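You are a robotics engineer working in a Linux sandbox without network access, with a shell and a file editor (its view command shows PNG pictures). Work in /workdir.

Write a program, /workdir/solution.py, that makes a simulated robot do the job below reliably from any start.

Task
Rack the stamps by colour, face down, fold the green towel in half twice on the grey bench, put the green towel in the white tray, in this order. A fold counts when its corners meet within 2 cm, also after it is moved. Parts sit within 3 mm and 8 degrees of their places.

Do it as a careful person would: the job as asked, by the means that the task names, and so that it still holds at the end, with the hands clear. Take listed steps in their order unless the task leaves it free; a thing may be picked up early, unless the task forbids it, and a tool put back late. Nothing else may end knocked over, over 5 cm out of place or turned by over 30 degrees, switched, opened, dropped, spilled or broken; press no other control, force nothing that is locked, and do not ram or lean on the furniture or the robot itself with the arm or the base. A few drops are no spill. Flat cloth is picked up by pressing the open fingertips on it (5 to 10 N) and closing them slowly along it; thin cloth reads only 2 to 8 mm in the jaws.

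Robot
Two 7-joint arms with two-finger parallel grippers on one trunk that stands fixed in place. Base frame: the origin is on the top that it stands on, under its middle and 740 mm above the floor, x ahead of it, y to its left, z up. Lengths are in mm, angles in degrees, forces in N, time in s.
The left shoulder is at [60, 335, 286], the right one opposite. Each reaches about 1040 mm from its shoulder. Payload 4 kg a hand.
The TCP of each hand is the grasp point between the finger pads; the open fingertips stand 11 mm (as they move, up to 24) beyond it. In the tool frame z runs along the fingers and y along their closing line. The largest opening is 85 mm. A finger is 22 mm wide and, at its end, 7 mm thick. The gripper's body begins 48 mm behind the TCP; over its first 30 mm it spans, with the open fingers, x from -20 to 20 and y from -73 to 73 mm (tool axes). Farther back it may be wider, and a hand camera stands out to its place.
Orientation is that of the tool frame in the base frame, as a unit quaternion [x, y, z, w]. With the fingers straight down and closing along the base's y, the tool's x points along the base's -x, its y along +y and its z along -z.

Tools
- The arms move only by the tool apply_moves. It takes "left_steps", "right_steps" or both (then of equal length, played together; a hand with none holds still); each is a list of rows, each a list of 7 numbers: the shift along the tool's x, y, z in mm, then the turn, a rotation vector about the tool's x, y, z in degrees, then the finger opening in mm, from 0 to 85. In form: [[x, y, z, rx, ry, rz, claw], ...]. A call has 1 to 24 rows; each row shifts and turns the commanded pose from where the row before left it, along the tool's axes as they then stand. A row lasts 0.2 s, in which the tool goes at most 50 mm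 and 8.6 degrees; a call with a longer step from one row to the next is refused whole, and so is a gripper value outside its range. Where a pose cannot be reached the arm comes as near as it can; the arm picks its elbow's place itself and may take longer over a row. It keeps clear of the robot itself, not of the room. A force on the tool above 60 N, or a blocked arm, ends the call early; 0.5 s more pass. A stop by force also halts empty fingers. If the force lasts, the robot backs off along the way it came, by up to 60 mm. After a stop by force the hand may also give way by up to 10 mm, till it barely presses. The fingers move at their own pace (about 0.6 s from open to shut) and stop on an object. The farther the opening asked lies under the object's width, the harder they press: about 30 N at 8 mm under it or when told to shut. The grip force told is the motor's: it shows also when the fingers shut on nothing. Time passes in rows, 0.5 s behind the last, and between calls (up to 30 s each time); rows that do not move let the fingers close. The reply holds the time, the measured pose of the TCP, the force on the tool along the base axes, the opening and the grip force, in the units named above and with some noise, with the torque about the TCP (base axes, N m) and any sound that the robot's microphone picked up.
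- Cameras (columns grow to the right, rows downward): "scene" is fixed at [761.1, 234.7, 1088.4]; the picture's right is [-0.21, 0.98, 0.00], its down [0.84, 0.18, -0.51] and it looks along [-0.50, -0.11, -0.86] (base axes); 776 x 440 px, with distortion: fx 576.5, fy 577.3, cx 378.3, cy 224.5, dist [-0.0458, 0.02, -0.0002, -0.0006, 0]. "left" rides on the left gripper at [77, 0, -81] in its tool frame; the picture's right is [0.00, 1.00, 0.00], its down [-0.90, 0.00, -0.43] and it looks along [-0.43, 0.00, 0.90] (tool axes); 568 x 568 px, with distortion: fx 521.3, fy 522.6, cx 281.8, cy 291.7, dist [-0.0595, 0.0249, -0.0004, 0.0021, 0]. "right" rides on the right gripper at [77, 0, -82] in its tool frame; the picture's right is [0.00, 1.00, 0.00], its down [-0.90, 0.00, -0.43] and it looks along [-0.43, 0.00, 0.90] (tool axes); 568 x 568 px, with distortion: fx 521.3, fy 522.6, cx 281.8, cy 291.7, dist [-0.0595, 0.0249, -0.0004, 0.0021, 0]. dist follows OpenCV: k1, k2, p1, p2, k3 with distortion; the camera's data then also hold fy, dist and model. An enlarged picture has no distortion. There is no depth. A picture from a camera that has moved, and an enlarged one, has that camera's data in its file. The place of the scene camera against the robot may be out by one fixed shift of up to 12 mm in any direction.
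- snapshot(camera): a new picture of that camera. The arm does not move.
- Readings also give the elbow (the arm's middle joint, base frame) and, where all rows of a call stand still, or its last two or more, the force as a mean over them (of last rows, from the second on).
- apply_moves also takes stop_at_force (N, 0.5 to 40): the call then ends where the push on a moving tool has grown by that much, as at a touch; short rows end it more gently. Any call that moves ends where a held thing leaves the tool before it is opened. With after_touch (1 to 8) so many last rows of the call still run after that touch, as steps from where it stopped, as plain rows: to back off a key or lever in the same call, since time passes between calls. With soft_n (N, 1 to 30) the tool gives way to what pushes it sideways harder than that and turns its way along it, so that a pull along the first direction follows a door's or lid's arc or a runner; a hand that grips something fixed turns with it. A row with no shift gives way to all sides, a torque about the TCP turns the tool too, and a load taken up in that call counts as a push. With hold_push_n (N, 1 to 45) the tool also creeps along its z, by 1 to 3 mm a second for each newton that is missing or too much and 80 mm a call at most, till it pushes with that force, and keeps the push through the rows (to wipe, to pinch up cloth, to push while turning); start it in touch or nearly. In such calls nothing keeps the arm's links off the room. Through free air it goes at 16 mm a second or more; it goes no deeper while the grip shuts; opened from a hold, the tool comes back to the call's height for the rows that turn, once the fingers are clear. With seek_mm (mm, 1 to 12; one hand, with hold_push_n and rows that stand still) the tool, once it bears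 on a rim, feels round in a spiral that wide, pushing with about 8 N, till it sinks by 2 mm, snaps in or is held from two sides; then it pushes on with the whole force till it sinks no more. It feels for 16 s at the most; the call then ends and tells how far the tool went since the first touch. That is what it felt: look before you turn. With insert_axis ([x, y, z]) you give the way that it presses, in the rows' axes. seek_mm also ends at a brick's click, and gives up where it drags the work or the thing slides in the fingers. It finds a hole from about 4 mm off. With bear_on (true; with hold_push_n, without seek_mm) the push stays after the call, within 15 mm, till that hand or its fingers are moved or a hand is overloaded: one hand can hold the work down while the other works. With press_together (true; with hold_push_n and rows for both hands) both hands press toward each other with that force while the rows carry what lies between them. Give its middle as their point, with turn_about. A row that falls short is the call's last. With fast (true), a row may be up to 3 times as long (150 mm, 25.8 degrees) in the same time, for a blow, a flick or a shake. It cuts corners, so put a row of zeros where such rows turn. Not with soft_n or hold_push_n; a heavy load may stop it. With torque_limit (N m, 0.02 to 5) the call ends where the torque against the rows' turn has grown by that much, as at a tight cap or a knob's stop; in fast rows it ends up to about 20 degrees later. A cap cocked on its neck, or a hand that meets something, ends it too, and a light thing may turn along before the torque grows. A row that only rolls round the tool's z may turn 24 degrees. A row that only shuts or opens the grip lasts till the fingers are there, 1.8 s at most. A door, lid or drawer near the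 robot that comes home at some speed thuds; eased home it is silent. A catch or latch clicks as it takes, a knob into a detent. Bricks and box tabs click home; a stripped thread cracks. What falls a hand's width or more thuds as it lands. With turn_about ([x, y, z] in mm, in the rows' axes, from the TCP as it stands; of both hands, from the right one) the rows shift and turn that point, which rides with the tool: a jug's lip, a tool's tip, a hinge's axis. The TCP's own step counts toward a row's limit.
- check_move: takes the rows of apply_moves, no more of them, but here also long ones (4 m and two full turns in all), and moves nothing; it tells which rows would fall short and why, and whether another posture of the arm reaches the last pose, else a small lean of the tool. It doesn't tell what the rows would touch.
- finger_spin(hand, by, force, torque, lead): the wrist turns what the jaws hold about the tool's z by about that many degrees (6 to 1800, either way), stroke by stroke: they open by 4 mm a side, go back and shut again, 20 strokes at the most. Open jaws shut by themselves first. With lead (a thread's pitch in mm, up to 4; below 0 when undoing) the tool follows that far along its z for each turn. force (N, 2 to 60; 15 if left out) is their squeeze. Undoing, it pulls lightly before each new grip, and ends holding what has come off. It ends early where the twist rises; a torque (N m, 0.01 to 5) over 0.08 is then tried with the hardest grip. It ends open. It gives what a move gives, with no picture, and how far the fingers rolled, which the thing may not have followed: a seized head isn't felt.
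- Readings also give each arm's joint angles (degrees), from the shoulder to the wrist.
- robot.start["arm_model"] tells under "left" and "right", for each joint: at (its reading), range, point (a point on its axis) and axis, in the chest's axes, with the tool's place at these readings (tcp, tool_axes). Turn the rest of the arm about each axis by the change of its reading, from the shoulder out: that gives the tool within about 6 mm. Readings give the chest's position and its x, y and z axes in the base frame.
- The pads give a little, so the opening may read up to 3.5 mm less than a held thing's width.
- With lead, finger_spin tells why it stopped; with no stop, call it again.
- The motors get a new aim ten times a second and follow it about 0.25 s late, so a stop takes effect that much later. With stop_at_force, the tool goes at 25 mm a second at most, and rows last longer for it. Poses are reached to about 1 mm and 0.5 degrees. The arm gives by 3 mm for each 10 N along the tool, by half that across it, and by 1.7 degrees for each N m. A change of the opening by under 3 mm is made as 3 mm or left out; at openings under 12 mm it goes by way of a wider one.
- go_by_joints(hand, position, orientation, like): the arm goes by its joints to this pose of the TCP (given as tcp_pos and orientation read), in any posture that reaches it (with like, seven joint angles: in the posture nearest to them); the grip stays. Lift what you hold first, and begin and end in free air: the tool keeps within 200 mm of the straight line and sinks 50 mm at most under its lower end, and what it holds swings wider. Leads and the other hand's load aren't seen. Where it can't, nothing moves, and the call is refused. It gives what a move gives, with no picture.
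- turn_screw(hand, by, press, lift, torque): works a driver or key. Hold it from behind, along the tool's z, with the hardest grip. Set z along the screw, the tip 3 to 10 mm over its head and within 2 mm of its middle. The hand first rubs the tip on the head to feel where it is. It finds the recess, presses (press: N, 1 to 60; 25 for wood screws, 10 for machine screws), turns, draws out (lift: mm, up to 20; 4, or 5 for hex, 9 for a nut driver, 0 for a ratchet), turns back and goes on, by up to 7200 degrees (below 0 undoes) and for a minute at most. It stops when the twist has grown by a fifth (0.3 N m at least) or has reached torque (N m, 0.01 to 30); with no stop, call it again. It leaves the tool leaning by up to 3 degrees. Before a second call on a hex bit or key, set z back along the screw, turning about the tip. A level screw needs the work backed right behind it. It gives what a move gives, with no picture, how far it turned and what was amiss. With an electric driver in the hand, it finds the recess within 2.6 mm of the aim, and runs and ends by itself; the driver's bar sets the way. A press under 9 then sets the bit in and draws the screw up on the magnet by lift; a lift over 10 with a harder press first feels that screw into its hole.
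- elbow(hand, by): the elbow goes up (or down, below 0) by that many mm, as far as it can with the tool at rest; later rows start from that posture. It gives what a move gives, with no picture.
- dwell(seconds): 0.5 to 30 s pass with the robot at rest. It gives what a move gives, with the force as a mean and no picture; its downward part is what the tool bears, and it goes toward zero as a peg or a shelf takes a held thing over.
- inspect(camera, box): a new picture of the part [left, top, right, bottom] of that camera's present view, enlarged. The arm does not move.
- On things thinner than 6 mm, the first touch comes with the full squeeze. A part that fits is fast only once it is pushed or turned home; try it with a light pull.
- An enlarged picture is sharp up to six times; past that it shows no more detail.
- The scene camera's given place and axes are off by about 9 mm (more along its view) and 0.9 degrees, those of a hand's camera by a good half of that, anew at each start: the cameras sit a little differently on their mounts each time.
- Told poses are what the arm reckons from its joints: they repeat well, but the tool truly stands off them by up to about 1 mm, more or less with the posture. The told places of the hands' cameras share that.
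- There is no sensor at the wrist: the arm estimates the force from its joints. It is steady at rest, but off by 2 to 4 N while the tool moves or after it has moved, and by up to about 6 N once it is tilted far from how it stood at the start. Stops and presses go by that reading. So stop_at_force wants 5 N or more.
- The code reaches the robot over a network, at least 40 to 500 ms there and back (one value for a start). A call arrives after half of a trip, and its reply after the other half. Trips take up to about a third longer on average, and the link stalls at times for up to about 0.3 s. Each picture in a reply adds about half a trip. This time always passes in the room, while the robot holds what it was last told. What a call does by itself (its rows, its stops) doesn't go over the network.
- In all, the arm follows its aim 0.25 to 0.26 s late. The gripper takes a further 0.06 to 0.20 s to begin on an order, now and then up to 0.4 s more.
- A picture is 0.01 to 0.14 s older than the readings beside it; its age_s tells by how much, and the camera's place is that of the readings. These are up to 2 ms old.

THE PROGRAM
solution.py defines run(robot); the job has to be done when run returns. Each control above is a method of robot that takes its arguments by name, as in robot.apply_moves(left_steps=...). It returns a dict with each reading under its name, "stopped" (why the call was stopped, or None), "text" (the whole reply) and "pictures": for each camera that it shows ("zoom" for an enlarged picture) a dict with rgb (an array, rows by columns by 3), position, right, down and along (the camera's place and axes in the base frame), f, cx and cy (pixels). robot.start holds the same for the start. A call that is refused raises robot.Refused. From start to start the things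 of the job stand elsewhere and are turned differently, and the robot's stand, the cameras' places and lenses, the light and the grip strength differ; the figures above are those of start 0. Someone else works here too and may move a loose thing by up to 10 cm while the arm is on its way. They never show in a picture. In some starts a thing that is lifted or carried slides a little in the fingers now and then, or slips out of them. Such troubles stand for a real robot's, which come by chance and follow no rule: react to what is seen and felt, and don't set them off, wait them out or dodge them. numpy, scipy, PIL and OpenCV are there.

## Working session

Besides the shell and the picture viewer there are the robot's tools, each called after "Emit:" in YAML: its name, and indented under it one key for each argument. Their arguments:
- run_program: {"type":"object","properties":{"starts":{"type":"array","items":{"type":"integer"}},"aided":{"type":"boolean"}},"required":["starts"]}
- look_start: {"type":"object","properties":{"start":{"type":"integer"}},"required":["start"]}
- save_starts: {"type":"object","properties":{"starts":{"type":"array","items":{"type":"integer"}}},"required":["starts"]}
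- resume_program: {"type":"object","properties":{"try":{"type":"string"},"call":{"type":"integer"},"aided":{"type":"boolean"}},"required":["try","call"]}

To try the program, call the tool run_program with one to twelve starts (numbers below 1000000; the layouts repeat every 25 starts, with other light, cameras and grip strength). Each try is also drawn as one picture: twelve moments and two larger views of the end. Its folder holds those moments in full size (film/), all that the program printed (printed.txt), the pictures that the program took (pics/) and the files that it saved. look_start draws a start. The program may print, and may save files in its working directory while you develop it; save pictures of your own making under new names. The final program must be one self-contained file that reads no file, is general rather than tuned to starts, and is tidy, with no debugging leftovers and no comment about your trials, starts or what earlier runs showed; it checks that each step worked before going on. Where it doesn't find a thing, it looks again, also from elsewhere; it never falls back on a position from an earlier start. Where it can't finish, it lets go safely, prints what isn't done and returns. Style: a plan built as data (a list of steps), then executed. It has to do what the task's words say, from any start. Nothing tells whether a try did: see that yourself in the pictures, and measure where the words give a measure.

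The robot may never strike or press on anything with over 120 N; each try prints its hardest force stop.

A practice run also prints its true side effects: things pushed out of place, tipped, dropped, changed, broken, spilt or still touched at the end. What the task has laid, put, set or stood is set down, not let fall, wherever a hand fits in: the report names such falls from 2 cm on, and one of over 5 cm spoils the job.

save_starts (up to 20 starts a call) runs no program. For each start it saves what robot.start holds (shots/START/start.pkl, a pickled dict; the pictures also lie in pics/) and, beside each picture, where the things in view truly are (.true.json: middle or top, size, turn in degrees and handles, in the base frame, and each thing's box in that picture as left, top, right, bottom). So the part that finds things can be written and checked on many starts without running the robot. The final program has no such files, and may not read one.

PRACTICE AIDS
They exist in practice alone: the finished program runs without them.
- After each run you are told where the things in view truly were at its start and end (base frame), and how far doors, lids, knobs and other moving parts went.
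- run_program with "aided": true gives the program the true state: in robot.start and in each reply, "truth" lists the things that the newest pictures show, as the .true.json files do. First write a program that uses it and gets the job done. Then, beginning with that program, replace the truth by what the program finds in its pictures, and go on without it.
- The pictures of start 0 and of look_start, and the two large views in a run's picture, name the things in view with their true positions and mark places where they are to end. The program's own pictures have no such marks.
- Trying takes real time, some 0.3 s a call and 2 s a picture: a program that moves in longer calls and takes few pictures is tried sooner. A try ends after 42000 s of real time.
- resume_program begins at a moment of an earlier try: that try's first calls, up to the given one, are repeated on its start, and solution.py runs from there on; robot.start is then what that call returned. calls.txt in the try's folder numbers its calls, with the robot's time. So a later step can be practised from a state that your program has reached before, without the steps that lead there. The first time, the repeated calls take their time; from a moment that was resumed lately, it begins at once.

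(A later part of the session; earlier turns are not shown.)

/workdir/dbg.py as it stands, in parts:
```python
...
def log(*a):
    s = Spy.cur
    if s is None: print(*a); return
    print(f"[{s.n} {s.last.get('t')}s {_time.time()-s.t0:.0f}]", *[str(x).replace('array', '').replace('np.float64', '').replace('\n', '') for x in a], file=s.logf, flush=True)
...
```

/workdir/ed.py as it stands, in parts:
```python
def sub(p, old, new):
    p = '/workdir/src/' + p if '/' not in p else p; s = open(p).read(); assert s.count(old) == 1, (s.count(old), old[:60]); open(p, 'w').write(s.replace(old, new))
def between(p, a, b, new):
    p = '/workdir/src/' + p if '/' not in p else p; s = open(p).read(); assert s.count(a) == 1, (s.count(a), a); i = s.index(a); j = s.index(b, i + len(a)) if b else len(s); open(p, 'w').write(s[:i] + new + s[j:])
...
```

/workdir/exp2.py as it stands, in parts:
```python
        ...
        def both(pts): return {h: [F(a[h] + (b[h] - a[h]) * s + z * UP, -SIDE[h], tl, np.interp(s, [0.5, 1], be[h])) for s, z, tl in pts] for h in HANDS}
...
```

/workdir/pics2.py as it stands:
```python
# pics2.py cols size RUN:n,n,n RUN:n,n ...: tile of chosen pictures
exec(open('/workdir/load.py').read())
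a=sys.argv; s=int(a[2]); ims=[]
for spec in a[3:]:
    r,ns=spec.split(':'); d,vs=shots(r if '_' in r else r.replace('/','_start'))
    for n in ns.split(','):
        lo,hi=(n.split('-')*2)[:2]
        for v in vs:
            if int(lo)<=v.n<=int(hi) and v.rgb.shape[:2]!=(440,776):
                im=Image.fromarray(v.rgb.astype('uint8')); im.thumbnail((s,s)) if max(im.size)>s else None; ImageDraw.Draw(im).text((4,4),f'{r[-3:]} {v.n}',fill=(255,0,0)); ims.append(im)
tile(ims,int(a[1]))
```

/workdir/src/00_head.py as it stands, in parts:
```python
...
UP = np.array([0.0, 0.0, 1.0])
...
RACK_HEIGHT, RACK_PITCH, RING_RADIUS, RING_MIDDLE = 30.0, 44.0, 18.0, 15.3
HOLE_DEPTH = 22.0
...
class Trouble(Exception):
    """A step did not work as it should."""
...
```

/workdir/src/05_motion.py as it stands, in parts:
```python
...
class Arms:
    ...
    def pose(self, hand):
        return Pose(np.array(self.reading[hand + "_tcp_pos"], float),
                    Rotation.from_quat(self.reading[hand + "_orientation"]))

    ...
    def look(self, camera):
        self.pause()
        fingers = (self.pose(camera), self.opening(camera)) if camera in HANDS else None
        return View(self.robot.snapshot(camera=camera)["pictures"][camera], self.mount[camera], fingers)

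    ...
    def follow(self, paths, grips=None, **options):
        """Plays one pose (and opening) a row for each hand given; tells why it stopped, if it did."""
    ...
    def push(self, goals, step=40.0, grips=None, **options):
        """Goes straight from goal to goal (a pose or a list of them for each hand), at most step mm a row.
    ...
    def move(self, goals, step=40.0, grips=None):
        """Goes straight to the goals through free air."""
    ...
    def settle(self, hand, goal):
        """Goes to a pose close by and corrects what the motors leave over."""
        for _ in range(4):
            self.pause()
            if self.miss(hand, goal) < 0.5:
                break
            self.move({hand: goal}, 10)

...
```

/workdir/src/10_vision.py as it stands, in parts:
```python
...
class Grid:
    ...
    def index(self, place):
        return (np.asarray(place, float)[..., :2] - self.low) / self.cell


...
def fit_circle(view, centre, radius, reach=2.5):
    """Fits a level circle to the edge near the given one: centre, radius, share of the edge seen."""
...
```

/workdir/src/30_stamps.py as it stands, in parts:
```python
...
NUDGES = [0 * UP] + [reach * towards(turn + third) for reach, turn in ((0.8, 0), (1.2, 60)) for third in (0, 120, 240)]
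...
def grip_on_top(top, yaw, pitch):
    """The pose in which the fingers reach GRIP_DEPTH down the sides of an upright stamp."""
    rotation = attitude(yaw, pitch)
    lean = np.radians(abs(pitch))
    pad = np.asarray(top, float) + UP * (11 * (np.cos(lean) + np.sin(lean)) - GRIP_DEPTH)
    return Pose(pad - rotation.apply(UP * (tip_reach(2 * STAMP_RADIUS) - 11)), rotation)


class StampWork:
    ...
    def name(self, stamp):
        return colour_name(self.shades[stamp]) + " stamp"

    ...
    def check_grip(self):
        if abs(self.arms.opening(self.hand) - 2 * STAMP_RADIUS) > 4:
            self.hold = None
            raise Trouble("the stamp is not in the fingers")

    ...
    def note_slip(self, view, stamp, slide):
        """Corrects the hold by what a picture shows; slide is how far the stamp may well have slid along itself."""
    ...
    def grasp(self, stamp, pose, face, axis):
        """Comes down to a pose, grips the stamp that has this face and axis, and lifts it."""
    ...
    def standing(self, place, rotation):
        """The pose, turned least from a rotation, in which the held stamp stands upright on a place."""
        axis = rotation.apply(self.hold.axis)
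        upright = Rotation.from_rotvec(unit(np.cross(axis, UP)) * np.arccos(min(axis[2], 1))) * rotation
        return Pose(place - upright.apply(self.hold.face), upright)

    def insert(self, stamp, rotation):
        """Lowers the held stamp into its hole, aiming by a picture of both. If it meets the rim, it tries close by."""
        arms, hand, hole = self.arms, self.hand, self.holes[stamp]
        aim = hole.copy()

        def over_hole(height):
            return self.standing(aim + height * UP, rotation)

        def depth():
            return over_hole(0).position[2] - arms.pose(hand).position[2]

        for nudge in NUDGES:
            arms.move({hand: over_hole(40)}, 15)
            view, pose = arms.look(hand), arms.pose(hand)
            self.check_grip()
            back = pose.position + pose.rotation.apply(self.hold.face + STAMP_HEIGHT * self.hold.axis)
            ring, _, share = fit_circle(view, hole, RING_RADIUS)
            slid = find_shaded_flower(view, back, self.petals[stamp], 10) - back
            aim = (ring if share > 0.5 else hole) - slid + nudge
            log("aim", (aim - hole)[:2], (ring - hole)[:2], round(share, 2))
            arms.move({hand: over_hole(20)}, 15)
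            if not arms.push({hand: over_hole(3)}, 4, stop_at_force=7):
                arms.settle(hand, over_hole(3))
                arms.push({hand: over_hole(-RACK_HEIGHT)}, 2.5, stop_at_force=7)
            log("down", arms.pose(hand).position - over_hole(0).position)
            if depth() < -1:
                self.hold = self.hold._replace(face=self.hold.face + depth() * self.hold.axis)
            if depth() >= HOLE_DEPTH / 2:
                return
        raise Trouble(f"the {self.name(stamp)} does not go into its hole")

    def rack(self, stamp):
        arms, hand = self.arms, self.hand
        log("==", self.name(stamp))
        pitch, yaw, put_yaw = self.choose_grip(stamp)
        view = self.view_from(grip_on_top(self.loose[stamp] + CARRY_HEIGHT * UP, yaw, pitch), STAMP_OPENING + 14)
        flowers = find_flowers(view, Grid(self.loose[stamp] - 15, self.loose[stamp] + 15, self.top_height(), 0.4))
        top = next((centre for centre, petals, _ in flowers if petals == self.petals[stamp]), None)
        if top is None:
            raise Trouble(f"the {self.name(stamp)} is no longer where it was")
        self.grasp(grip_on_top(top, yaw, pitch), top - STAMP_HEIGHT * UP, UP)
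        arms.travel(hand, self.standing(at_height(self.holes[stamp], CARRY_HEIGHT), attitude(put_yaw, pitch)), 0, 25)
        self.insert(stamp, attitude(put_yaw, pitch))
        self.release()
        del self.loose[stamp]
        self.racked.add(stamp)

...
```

```bash
cd /workdir && cat mk.sh x1.py exp.py dbg.py lg.sh sl.sh ed.py; ls
```

```text
#!/bin/bash
# development build: sources + spy + experiment
cd /workdir; (for f in src/[0-9]*.py dbg.py ${1:-exp.py}; do cat $f; echo; echo; done) > solution.py; python3 -m py_compile solution.py
CYCLES = 3
def run(robot):
    import traceback
    robot = Spy(robot); arms = Arms(robot); plan = make_plan(arms); at = 0
    if "RESUME" in globals():
        robot.n, at, state = RESUME; arms.reading = robot.dwell(seconds=0.5)
        for k, d in _pickle.loads(state).items(): vars(owners(plan)[k]).update(d)
    try:
        if "prepare" in globals(): prepare(robot, arms, plan)
        if "ONCE" in globals(): plan = [s._replace(tries=1) if k > 4 else s for k, s in enumerate(plan)]
        for step in execute(plan, (Trouble, robot.Refused), at)[:1]: log("NOT DONE", step.aim)
    except KeyboardInterrupt: log("CUT")
    except Exception: log("CRASH", traceback.format_exc()[-700:])
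    finally: robot.save(mount=arms.mount, grey=arms.grey, marks=MARKS)
# ---- development only
import pickle as _pickle, time as _time
np.set_printoptions(precision=2, suppress=True, linewidth=220)
class Spy:
    cur = None
    def __init__(s, robot):
        s._r = robot; s.start = robot.start; s.Refused = robot.Refused; s.n = 0; s.shots = []; s.last = robot.start; s.truth = robot.start.get('truth'); Spy.cur = s; s.tag = ''; s.t0 = _time.time()
        s.logf = open('log.txt', 'w')
    def __getattr__(s, name):
        f = getattr(s._r, name)
        def call(**kw):
            r = f(**kw); s.n += 1
            if 'left_tcp_pos' in r: s.last = r
            if r.get('stopped'): log('  [stop]', r['stopped'][:110])
            for k in r:
                if 'sound' in k or 'hear' in k: log('  [sound]', k, r[k])
            for c, p in (r.get('pictures') or {}).items():
                s.truth = r.get('truth')
                s.shots.append(dict(n=s.n, cam=kw.get('camera', c), kind=c, tag=s.tag, pic=p, truth=r.get('truth'), last={k: v for k, v in s.last.items() if k not in ('pictures', 'text', 'truth')}))
            return r
        return call
    def save(s, **extra):
        _pickle.dump(dict(shots=s.shots, **extra), open('shots.pkl', 'wb')); s.logf.flush()
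def log(*a):
    s = Spy.cur
    if s is None: print(*a); return
    print(f"[{s.n} {s.last.get('t')}s {_time.time()-s.t0:.0f}]", *[str(x).replace('array', '').replace('np.float64', '').replace('\n', '') for x in a], file=s.logf, flush=True)
def thing(name):
    return next((t for t in (Spy.cur.truth or []) if t['name'].startswith(name)), None)
def watch(arms, paths):
    for h, path in paths.items():
        e = [ease(h, p) for p in path]; k = int(np.argmin(e)); q = arms.reading[h + "_joint angles"]
        if e[k] < 2: log("  [ease]", h, k, len(e), path[k].position.round(), posture(h, path[k]).round())
        if abs(q[2]) > 75 or q[1] < 0: log("  [joints]", h, q)
def towel():
    t = thing("green towel"); return t and "T" + str(np.array(t["own_corners"]).astype(int).tolist()).replace(" ", "")
def peek(arms, half=230, at=None):
    r = arms.robot; v = View(r.start0["pictures"]["scene"]) if "start0" in vars(r) else None
    if v is None: r.start0 = r.snapshot(camera="scene"); v = View(r.start0["pictures"]["scene"])
    P = np.array(at if at is not None else arms.tips("left") * (1, 1, 0.5) - (0, 50, 0), float); u = v.pixels(P); k = v.focal[0] * half / length(P - v.origin); H, W = v.rgb.shape[:2]
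    r.inspect(camera="scene", box=[int(max(0, u[0] - k)), int(max(0, u[1] - k)), int(min(W, u[0] + k)), int(min(H, u[1] + k))]); return towel()
MARKS = []
def owners(plan):
    o = {type(s.action.__self__).__name__: s.action.__self__ for s in plan if hasattr(s.action, "__self__")}; o["Arms"] = o["StampWork"].arms; return o
def mark(at, plan):
    log("STEP", at, plan[at].aim); Spy.cur.tag = at
    MARKS.append((Spy.cur.n, at, _pickle.dumps({k: {a: b for a, b in vars(o).items() if a not in ("arms", "robot", "reading")} for k, o in owners(plan).items()})))
    if at > globals().get("LAST", 99) or sum(m[1] == 5 for m in MARKS) > globals().get("CYCLES", 99): raise KeyboardInterrupt
def side_pose(target, hand="left", dist=480):
    best = None; sight = np.array([-np.sin(np.radians(CAMERA_LEAN)), 0, np.cos(np.radians(CAMERA_LEAN))])
    for az in (30, 45, 60, 75, 90):
        for el in (15, 30):
            for roll in (0, 90, 180, 270):
                r = attitude(az * SIDE[hand], 90 - el + CAMERA_LEAN) * Rotation.from_rotvec(sight * roll, degrees=True)
                p = Pose(np.array(target, float) - r.apply(CAMERA_AT + dist * sight), r); e = min(ease(hand, p), 10) - el / 10
                if best is None or e > best[0]: best = (e, p, az, el, roll)
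    return best
#!/bin/bash
# lg.sh RUNGLOB [fromstep] [width]: towel part of the logs
for f in /workdir/runs/$1*/log.txt; do echo "#### $f" | cut -d/ -f4; sed -n "/STEP ${2:-5} /,\$p" $f | grep -v "^chest\|^left_\|^right_\|STEP" | sed -E 's/\.0\b//g; s/([0-9])\.( |,|\])/\1\2/g; s/(\.[0-9])[0-9]+/\1/g; s/ +/ /g; s/\[ /[/g; s/^\[([0-9]+) [^]]*\]/\1/' | cut -c1-${3:-200}; done
#!/bin/bash
# sl.sh RUNPREFIX: summary of the stamp part
for f in /workdir/runs/$1*/log.txt; do echo "## $(echo $f | cut -d/ -f4) downs $(grep -c '\] down' $f) seeks $(grep -c '\] seek' $f) noflower $(grep -c 'aim False' $f)"; sed -n '1,/STEP 5 /p' $f | grep "TROUBLE\|CRASH" | cut -c1-${2:-200}; done
def sub(p, old, new):
    p = '/workdir/src/' + p if '/' not in p else p; s = open(p).read(); assert s.count(old) == 1, (s.count(old), old[:60]); open(p, 'w').write(s.replace(old, new))
def between(p, a, b, new):
    p = '/workdir/src/' + p if '/' not in p else p; s = open(p).read(); assert s.count(a) == 1, (s.count(a), a); i = s.index(a); j = s.index(b, i + len(a)) if b else len(s); open(p, 'w').write(s[:i] + new + s[j:])
M, V, SV, S, TV, T, P = '05_motion.py', '10_vision.py', '20_stampvision.py', '30_stamps.py', '40_towelvision.py', '50_towel.py', '90_plan.py'
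__pycache__
_state.py
dbg.py
ed.py
exp.py
exp2.py
explib.py
explib2.py
kin.py
lg.sh
load.py
mk.sh
mont.py
once.py
pics
pics.py
pics2.py
resume.py
runs
shots
show.sh
sl.sh
solution.py
src
src_good1
src_good2
src_old1
src_old2
src_old3
start0
t1.py
t_a.py
t_aim.py
t_chi.py
t_die.py
t_die2.py
t_fl.py
t_heaps.py
t_ins.py
t_tips.py
view
x1.py
```

```bash
cd /workdir && python3 - <<'EOF'
exec(open('ed.py').read())
between(S, "    def insert(self, stamp, rotation):", "    def rack(self, stamp):", '''    def insert(self, stamp, rotation):
        """Lowers the held stamp into its hole, aiming by a picture of both. If it meets the rim, it tries close by."""
        arms, hand, hole = self.arms, self.hand, self.holes[stamp]
        aim, axis = hole, self.hold.axis

        def over_hole(height):
            return self.standing(aim + height * UP, rotation)

        for touches, nudge in enumerate(NUDGES):
            arms.move({hand: over_hole(40)}, 15)
            view = arms.look(hand)
            self.check_grip()
            self.note_slip(view, stamp, 0.3 if touches else 6)
            if self.hold.axis @ axis < np.cos(np.radians(12)):
                break
            ring, _, share = fit_circle(view, hole, RING_RADIUS)
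            aim = (ring if share > 0.5 else hole) + nudge
            log("aim", (ring - hole)[:2], round(share, 2))
            arms.move({hand: over_hole(20)}, 15)
            if not arms.push({hand: over_hole(3)}, 4, stop_at_force=7):
                arms.settle(hand, over_hole(3))
                arms.follow({hand: [over_hole(height) for height in np.r_[2:-3:-1, -3:-RACK_HEIGHT:-2.5]]},
                            stop_at_force=7)
            depth = over_hole(0).position[2] - arms.pose(hand).position[2]
            log("down", arms.pose(hand).position - over_hole(0).position)
            if depth >= HOLE_DEPTH / 2:
                return
            if depth < -1:
                self.hold = self.hold._replace(face=self.hold.face + depth * self.hold.axis)
        raise Trouble(f"the {self.name(stamp)} does not go into its hole")

''')
sub(S, "self.grasp(grip_on_top(top, yaw, pitch)", "self.grasp(stamp, grip_on_top(top, yaw, pitch)")
EOF
for s in 112 116; do ./lg.sh 039_start$s 5 210 | grep -v "elbow\|ease\|hold\|  tip\|level\|shut"; done
```

```text
039_start112
251 tip [60 235 0] 27 47 0
251 tip [158 43 0] 24 0 0
251 tip [269 280 0] 103 0 0
251 tip [204 286 0] 85 0 0
251 tip [98 77 0] 64 6 0
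251 tip [298 250 0] 126 0 0
251 tip [166 225 0] 151 0 0
254 pinch right [157 44 0] 99.3 104.9 279.5 0 T[[298,252,1],[200,219,1],[59,237,1],[157,43,1]]
264 pinch right [153 29 0] 91.4 84.7 279.5 0 T[[298,252,1],[200,219,1],[58,236,1],[153,28,1]]
275 kite [257 154 0] 432.3 105.0 13.4 T[[288,-28,1],[259,155,6],[354,-160,1],[309,-299,35]]
279 pinch left [257 156 0] -72.4 100.4 108.0 -10 T[[288,-28,1],[259,155,6],[354,-160,1],[309,-299,35]]
285 stretched 400 430.3 [-1.1 0.3 2.2] [1.3 2.9 2.8]
290 top left [446 129 0] False 2.6
290 top right [432 -19 0] False 0.3
296 triangle left [434 141 0] 263.6 T[[435,140,1],[209,298,1],[419,-8,1],[216,-162,16]]
299 pinch right [432 140 0] -170.1 94.2 10.5 0 T[[435,140,1],[209,298,1],[419,-8,1],[216,-162,16]]
304 stretched 242 242.2 [0.6 0.9 0.8] [-1.2 0.1 1.6]
307 spread T[[396,-91,408],[409,182,359],[411,183,44],[424,-88,60]]
310 spread T[[268,-90,37],[272,179,2],[386,212,1],[393,-84,12]]
320 hem [(0.2), ([395, -82, 0]), ([384, 212, 0]), np.int64(1), [93.0, 94.1]] T[[297,-90,2],[272,179,2],[386,212,1],[393,-84,12]]
329 slid {'left': ([461.8, 173.8, 0 ]), 'right': ([440.3, -116.3, 0 ])} T[[341,-110,1],[349,158,2],[465,176,-2],[440,-117,1]]
336 slid {'left': ([462.8, 171.6, 0 ]), 'right': ([440.3, -117.3, 0 ])} T[[341,-111,2],[351,157,2],[466,174,-5],[439,-118,1]]
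343 slid {'left': ([462.9, 170.6, 0 ]), 'right': ([443.6, -117.8, 0 ])} T[[345,-112,1],[354,156,2],[467,174,-7],[443,-119,1]]
350 slid {'left': ([464.5, 168.9, 0 ]), 'right': ([443.3, -119.3, 0 ])} T[[345,-112,2],[356,156,2],[469,172,-8],[443,-120,1]]
350 TROUBLE take the towel's flat side the towel did not slide to the bench's edge
355 tip [443 -120 0] 8 0 0
355 tip [231 -99 0] 17 0 40
355 tip [463 168 0] 17 0 0
355 tip [279 194 0] 50 0 0
359 pinch right [441 -119 0] 128.8 96.3 309.8 0 T[[345,-112,2],[356,156,2],[469,172,-8],[443,-120,1]]
363 [stop] stopped in row 3 (right hand): the held thing left the tool; the commanded pose is now the measured one
369 pinch right [447 -123 0] 124.5 90.6 309.8 0 T[[360,-119,2],[360,148,2],[475,163,-9],[450,-124,1]]
380 kite [254 158 0] 435.5 102.4 11.8 T[[315,22,1],[257,160,5],[287,-61,1],[304,-304,45]]
383 pinch left [255 161 0] -86.8 95.7 96.0 -10 T[[315,22,1],[257,160,5],[287,-61,1],[304,-304,45]]
389 stretched 407 430.3 [-1.4 2.1 1.3] [-0.2 0.3 3.1]
394 top left [420 136 0] False 0.4
394 top right [443 -20 0] False 6.3
400 triangle right [428 -9 0] 242.4 T[[409,147,2],[189,291,1],[431,-9,1],[228,-171,38]]
403 pinch left [429 -9 0] 170.0 94.9 349.3 0 T[[409,147,2],[189,291,1],[431,-9,1],[228,-171,38]]
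409 stretched 224 234.2 [-2.2 -0.1 -0.2] [2.4 0.6 1.8]
411 spread T[[428,-65,45],[390,203,65],[394,182,385],[384,-86,407]]
414 spread T[[409,-61,3],[374,230,10],[271,179,15],[257,-85,34]]
424 hem [(0.3), ([407, -59, 0]), ([373, 234, 0]), np.int64(3), [91.1, 87.0]] T[[409,-61,3],[374,230,10],[294,170,2],[243,-87,9]]
433 slid {'left': ([461.3, 181.3, 0 ]), 'right': ([446.3, -111.3, 0 ])} T[[446,-111,3],[462,178,9],[376,135,2],[276,-107,3]]
440 slid {'left': ([462.3, 180.3, 0 ]), 'right': ([446.3, -111.3, 0 ])} T[[445,-111,3],[463,178,9],[377,135,2],[276,-107,3]]
447 slid {'left': ([462.7 , 180.9, 0 ]), 'right': ([446.3, -111.3, 0 ])} T[[445,-111,3],[463,179,9],[377,135,2],[276,-107,3]]
454 slid {'left': ([462.3, 180.3, 0 ]), 'right': ([446.3, -111.3, 0 ])} T[[445,-111,3],[463,178,9],[377,135,2],[276,-107,3]]
454 TROUBLE take the towel's flat side the towel did not slide to the bench's edge
463 tip [465 177 0] 16 0 0
463 tip [445 -112 0] 9 0 40
463 tip [210 -105 0] 12 0 40
463 tip [271 191 0] 41 0 0
468 pinch right [463 177 0] -141.3 84.9 12.2 0 T[[445,-111,3],[463,178,9],[377,135,2],[276,-107,3]]
479 kite [332 175 0] 452.2 92.6 9.2 T[[274,-144,1],[310,-288,52],[328,0,1],[333,178,1]]
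484 pinch left [332 176 0] -103.3 92.4 76.5 0 T[[274,-144,1],[310,-288,52],[328,0,1],[333,178,1]]
490 stretched 418 428.9 [-0.2 2.4 1.5] [0.8 -0.2 1.2]
495 top left [408 145 0] False 0.3
495 top right [446 -6 0] False 6.8
501 triangle right [431 4 0] 252.0 T[[434,5,1],[238,-153,45],[399,157,6],[185,293,1]]
504 pinch left [432 4 0] 172.9 98.2 352.1 0 T[[434,5,1],[238,-153,45],[399,157,6],[185,293,1]]
510 stretched 232 234.6 [0.2 -1.9 2.3] [1.5 -0.3 1.3]
512 spread T[[392,184,387],[402,-72,418],[455,-60,74],[380,186,52]]
515 spread T[[274,183,13],[272,-72,46],[389,-105,5],[407,187,2]]
525 hem [(0.2), ([388, -104, 0]), ([406, 187, 0]), np.int64(4), [98.5, 95.6]] T[[286,184,3],[288,-71,36],[389,-105,5],[407,187,2]]
535 slid {'left': ([457.6, 170.9, 0 ]), 'right': ([391.8, -115.8, 0 ])} T[[342,187,3],[298,-65,36],[391,-115,5],[460,171,1]]
543 slid {'left': ([466.0, 167.5, 0 ]), 'right': ([411.6, -119.8, 0 ])} T[[351,182,3],[316,-71,36],[411,-119,5],[469,168,-1]]
551 slid {'left': ([466.8, 165.6, 0 ]), 'right': ([411.6, -119.8, 0 ])} T[[352,181,3],[316,-71,36],[411,-119,5],[470,167,-3]]
559 slid {'left': ([466.8, 163.6, 0 ]), 'right': ([411.6, -120.8, 0 ])} T[[354,180,3],[316,-72,36],[411,-120,5],[471,166,-4]]
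559 TROUBLE take the towel's flat side the towel did not slide to the bench's edge
561 CUT
039_start116
276 tip [26 185 0] 91 42 0
276 tip [262 273 0] 49 0 0
276 tip [191 55 0] 33 0 0
276 tip [75 94 0] 59 18 0
276 tip [130 223 0] 125 0 0
279 pinch right [199 57 0] 146.4 90.1 314.7 0 T[[259,277,1],[177,217,1],[30,185,12],[186,86,1]]
290 kite [280 105 0] 380.6 98.9 8.2 T[[370,3,1],[305,79,1],[333,-164,1],[302,-273,15]]
294 pinch left [280 105 0] -79.0 101.2 98.0 0 T[[370,3,1],[305,79,1],[333,-164,1],[302,-273,15]]
300 stretched 344 427.3 [1.7 -6.5 -2.1] [-1.2 2.4 -1.2]
305 top left [365 112 0] False 2.6
305 top right [391 -40 0] False 0.3
311 triangle left [376 165 0] 202.9 T[[376,165,1],[206,315,1],[376,-11,1],[229,3,2]]
314 pinch right [375 167 0] -174.6 93.8 2.9 0 T[[376,165,1],[206,315,1],[376,-11,1],[229,3,2]]
320 [stop] stopped in row 8 (right hand): the force on the tool changed by as much as was asked; the commanded pose now l
320 stretched 182 192.1 [4.6 -4 -2.7] [-1.9 1.8 0.6]
320 TROUBLE take the towel by a short side the towel's short side does not come free
332 tip [216 325 0] 47 0 40
332 tip [391 153 0] 50 0 40
332 tip [375 5 0] 9 0 0
332 tip [208 -74 0] 62 0 0
336 pinch right [377 6 0] 161.4 91.4 340.4 0 T[[394,152,1],[220,314,1],[377,4,1],[232,12,2]]
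347 kite [240 70 0] 352.1 102.8 26.1 T[[255,44,10],[268,38,10],[303,-302,30],[317,-111,4]]
351 pinch left [239 76 0] -54.0 102.8 126.3 0 T[[255,44,10],[268,38,10],[303,-302,30],[317,-111,4]]
357 [stop] stopped in row 6 (left hand): the force on the tool changed by as much as was asked; the commanded pose now li
357 stretched 325 350.7 [2.5 -7.3 -1.8] [-0.9 2.4 -1.2]
362 top left [427 288 0] False 0.6
362 top right [459 -104 0] False 0.3
368 triangle left [458 -83 0] 407.3 T[[423,306,1],[232,243,1],[211,-117,2],[458,-87,0]]
368 TROUBLE take the towel by a short side the towel's short side does not lie free
385 tip [209 -119 0] 82 57 40
385 tip [199 272 0] 22 0 80
385 tip [424 304 0] 20 5 0
385 tip [456 -84 0] 13 0 0
390 pinch right [458 -83 0] 137.1 107.8 341.6 0 T[[427,305,1],[235,237,9],[208,-119,5],[458,-87,0]]
401 kite [288 144 0] 421.1 99.9 8.7 T[[354,-65,1],[301,111,1],[339,-107,1],[325,-286,21]]
404 pinch left [287 147 0] -82.6 104.9 96.4 0 T[[354,-65,1],[301,111,1],[339,-107,1],[325,-286,21]]
410 stretched 388 429.1 [2 -2.8 -3.4] [-1.5 1.3 -1.2]
415 top left [409 160 0] False 4.4
415 top right [397 -31 0] False 0.3
421 triangle left [405 184 0] 219.2 T[[406,183,4],[210,273,19],[396,-9,2],[230,-149,25]]
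424 pinch right [406 184 0] -162.6 94.6 19.9 0 T[[406,183,4],[210,273,19],[396,-9,2],[230,-149,25]]
430 [stop] stopped in row 9 (right hand): the force on the tool changed by as much as was asked; the commanded pose now l
430 stretched 202 215.8 [4.1 -2.3 -4 ] [-2.5 2 2.6]
434 spread T[[392,-62,387],[402,152,385],[426,166,29],[425,-60,63]]
437 spread T[[274,-61,14],[276,160,2],[414,192,1],[376,-96,1]]
444 hem [(0.7), ([376, -95, 0]), ([413, 191, 0]), np.int64(11), [97.6, 96.2]] T[[263,-62,3],[279,142,2],[414,192,1],[377,-96,1]]
453 slid {'left': ([464.3, 172.3, 0 ]), 'right': ([446.2 , -114.4, 0 ])} T[[332,-91,3],[333,123,2],[466,172,0],[446,-115,1]]
460 slid {'left': ([465.3, 171.3, 0 ]), 'right': ([449.8, -114.8, 0 ])} T[[335,-92,3],[335,122,2],[468,172,-1],[449,-115,1]]
467 slid {'left': ([464.8, 171.6, 0 ]), 'right': ([452.6, -115.9, 0 ])} T[[338,-93,3],[335,122,2],[468,173,-2],[452,-115,1]]
474 slid {'left': ([459.1, 170.3, 0 ]), 'right': ([453.8, -115.6, 0 ])} T[[339,-93,3],[336,122,2],[465,173,-10],[453,-116,1]]
474 TROUBLE take the towel's flat side the towel did not slide to the bench's edge
476 CUT
```

```bash
cd /workdir && ls runs/039_start112 && sed -n 322,337p runs/039_start112/calls.txt | cut -c1-400; python3 pics2.py 4 380 039/112:327,329,334,336,533,535,541,543
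```

```text
calls.txt
film
film.png
log.txt
pics
printed.txt
shots.pkl
solution.py
322 559.6 s apply_moves
323 561.0 s apply_moves
324 564.9 s apply_moves
325 566.5 s apply_moves
326 567.7 s dwell
327 567.9 s snapshot
328 569.5 s dwell
329 569.7 s snapshot
330 571.4 s apply_moves
331 574.1 s apply_moves
332 576.3 s apply_moves
333 577.5 s dwell
334 577.6 s snapshot
335 579.2 s dwell
336 579.3 s snapshot
337 581.1 s apply_moves
```

View /workdir/view/a.png

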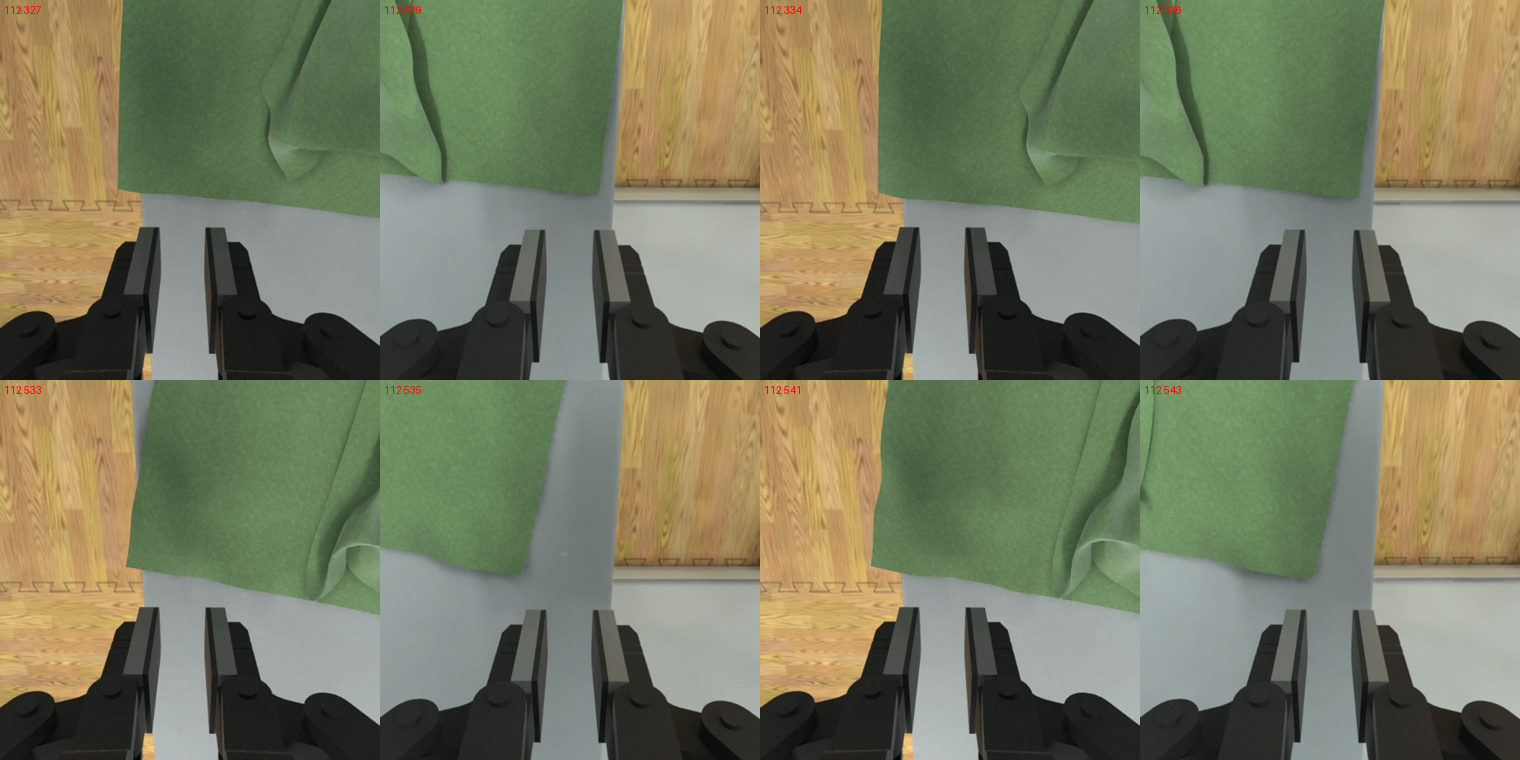

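```bash
cd /workdir && python3 - <<'EOF'
import glob,re,numpy as np
np.set_printoptions(precision=1,suppress=True,linewidth=200)
for f in sorted(glob.glob('runs/039*/log.txt')):
    L=open(f).read().split('\n'); out=[]
    for i,l in enumerate(L):
        if '] pinch' in l:
            hand=l.split('] pinch ')[1][0]
            blk=L[i+1:i+7]
            lev=next((b for b in blk if ' level' in b),None); sh=next((b for b in blk if ' shut' in b),None)
            if not lev or not sh: continue
            num=lambda s:[float(x) for x in re.findall(r'-?\d+\.?\d*',s)]
            a=num(lev.split('level')[1]); b=num(sh.split('shut')[1])
            j=L.index(sh); nxt=[x for x in L[j+1:j+5] if 'ease' not in x and 'elbow' not in x and 'joints' not in x]
            fail=any(('] pinch' in x and x.split('] pinch ')[1][0]==hand) or 'left the tool' in x for x in nxt[:1])
            out.append(f"{hand} f0={a[5]:.1f} f={b[5]:.1f} z={b[8]:.1f} o={b[9]:.1f}{' FAIL' if fail else ''}")
    print(f[9:18],' | '.join(out))
EOF
```

```text
start100/ r f0=-1.3 f=8.0 z=5.1 o=2.0 | l f0=0.2 f=10.8 z=3.4 o=2.4 | r f0=-2.1 f=7.5 z=2.1 o=2.4 | r f0=-2.6 f=6.8 z=1.8 o=2.0 | l f0=1.7 f=11.2 z=1.7 o=4.4 | r f0=-2.1 f=6.9 z=2.2 o=2.4 | l f0=1.2 f=12.9 z=3.0 o=4.0 | l f0=1.0 f=10.6 z=1.8 o=4.0
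start105/ r f0=0.2 f=10.0 z=0.1 o=2.5 | l f0=-1.6 f=8.1 z=1.4 o=2.5 | l f0=-1.2 f=7.0 z=1.0 o=0.0 FAIL | l f0=-1.5 f=8.3 z=1.8 o=3.7
start106/ r f0=-0.6 f=8.1 z=2.8 o=2.8 | l f0=0.1 f=10.0 z=1.3 o=4.8 | l f0=-0.2 f=10.5 z=1.9 o=4.0
start107/ r f0=0.3 f=10.8 z=2.6 o=7.3 | l f0=0.4 f=9.6 z=1.1 o=2.4 | r f0=1.4 f=10.2 z=1.0 o=0.0 FAIL | r f0=0.8 f=10.7 z=1.4 o=2.4 | l f0=-0.2 f=-0.5 z=1.4 o=24.8 | r f0=-0.4 f=10.4 z=1.7 o=3.5 | l f0=-0.4 f=9.0 z=2.3 o=3.1
start108/ r f0=0.7 f=9.2 z=0.1 o=3.2 | l f0=1.5 f=10.1 z=1.8 o=4.8 | l f0=1.5 f=10.8 z=1.9 o=0.0 FAIL | l f0=1.0 f=9.4 z=1.6 o=2.5 | r f0=-0.5 f=8.7 z=1.2 o=2.5 | l f0=2.5 f=11.6 z=2.6 o=4.8 | r f0=0.6 f=10.1 z=1.7 o=1.5
start110/ r f0=1.5 f=11.6 z=1.6 o=2.9 | l f0=-0.7 f=7.7 z=3.4 o=5.2 | r f0=-0.9 f=8.8 z=1.4 o=2.3 | r f0=-0.1 f=9.2 z=1.2 o=2.3 | l f0=0.0 f=9.3 z=2.0 o=5.2 | r f0=1.1 f=9.9 z=1.6 o=2.1
start111/ r f0=0.6 f=10.0 z=1.9 o=2.5 | l f0=0.1 f=8.8 z=3.2 o=4.3 | l f0=-0.5 f=10.2 z=1.6 o=0.0 FAIL | l f0=0.1 f=10.1 z=1.6 o=2.5 | r f0=-0.7 f=6.5 z=1.8 o=2.2 | l f0=-0.1 f=8.7 z=3.7 o=3.2 | r f0=16.1 f=13.5 z=23.2 o=0.0 | r f0=0.2 f=9.5 z=1.5 o=0.0 FAIL | r f0=-0.9 f=7.8 z=1.4 o=2.5 | l f0=-0.9 f=8.5 z=2.0 o=4.7 | l f0=-0.6 f=8.2 z=1.7 o=2.2
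start112/ r f0=1.2 f=10.7 z=0.7 o=0.0 FAIL | r f0=2.2 f=11.0 z=0.9 o=6.8 | l f0=2.4 f=10.2 z=3.2 o=2.0 | r f0=1.9 f=12.4 z=0.5 o=5.2 | r f0=3.2 f=12.0 z=0.7 o=0.0 FAIL | r f0=2.1 f=12.0 z=0.7 o=2.3 | l f0=2.1 f=11.9 z=2.6 o=5.6 | l f0=2.3 f=12.0 z=1.8 o=2.3 | r f0=2.6 f=12.3 z=0.4 o=2.0 | l f0=1.8 f=11.1 z=1.8 o=6.8 | l f0=2.3 f=10.3 z=1.7 o=4.9
start114/ r f0=2.2 f=13.2 z=1.4 o=0.0 FAIL | r f0=2.4 f=12.8 z=1.8 o=2.3 | l f0=-0.3 f=10.0 z=2.7 o=2.3 | r f0=0.2 f=9.7 z=1.6 o=4.4
start116/ r f0=0.8 f=12.1 z=1.3 o=4.8 | l f0=-1.9 f=7.6 z=2.2 o=4.8 | r f0=0.8 f=10.6 z=0.9 o=2.8 | r f0=1.5 f=10.6 z=1.2 o=2.0 | l f0=-2.3 f=7.4 z=2.8 o=6.8 | r f0=1.4 f=10.6 z=1.1 o=2.0 | l f0=-3.3 f=6.2 z=1.9 o=3.6 | r f0=2.4 f=12.3 z=0.8 o=4.4
start121/ r f0=1.4 f=11.2 z=2.8 o=1.1 | l f0=2.5 f=9.9 z=3.9 o=4.8 | r f0=1.5 f=10.4 z=1.7 o=4.8
start122/ 
```

```bash
cd /workdir && grep -h -B4 "did not get to" runs/039*/log.txt | cut -c1-330
```

```text
[756 1155.6s 1657] elbow right [13.6, 27.6, -30.4]
[759 1159.8s 1671] triangle left [424. 195.   0.] 216.85197154154758 T[[425,196,1],[212,235,19],[224,-120,1],[250,-3,1]]
[760 1161.9s 1677] elbow right [17.8, 19.2, -23.2]
[761 1165.6s 1690] [390.9 156.  174.1] [39.3, 45.3, -29.0, 69.2, 18.0, 67.1, 116.0] 
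[761 1165.6s 1690] TROUBLE take the towel by a short side the right hand did not get to [400. 186. 151.]
--
[364 702.1s 1259]   top left [ 422. -159.    0.] True 0.0
[364 702.1s 1260]   top right [ 422. -159.    0.] False 5.672685034001921
[370 712.0s 1298] triangle right [ 439. -146.    0.] 222.54387218898714 T[[193,253,3],[286,77,1],[434,-125,37],[238,-100,48]]
[371 715.8s 1313] [390.4 -13.1 217.6] [23.5, 27.8, -20.4, 91.0, -4.9, 60.4, 113.2] 
[371 715.8s 1313] TROUBLE take the towel by a short side the left hand did not get to [ 413. -142.  151.]
--
[376 749.6s 1406] pinch right [373. 177.   0.] -175.41932136549747 110.89916434643267 4.276364047927501 0 T[[216,274,1],[360,169,9],[211,-153,13],[436,28,1]]
[378 754.1s 1421]   level [-2.45  1.17 -0.54] [-1.3 -3.6 16.1] [0.96, 1.02, 0.48]
[379 758.3s 1436]   shut [-0.36  0.33 -0.08] [ 0.  -7.4 13.5] [ 0.57  2.31 23.2 ] 0.0
[383 764.0s 1455] [346.3 177.  135.6] [52.6, 48.2, -18.9, 67.5, 17.5, 68.7, 111.3] 
[383 764.0s 1455] TROUBLE take the towel by a short side the right hand did not get to [346. 177. 191.]
```

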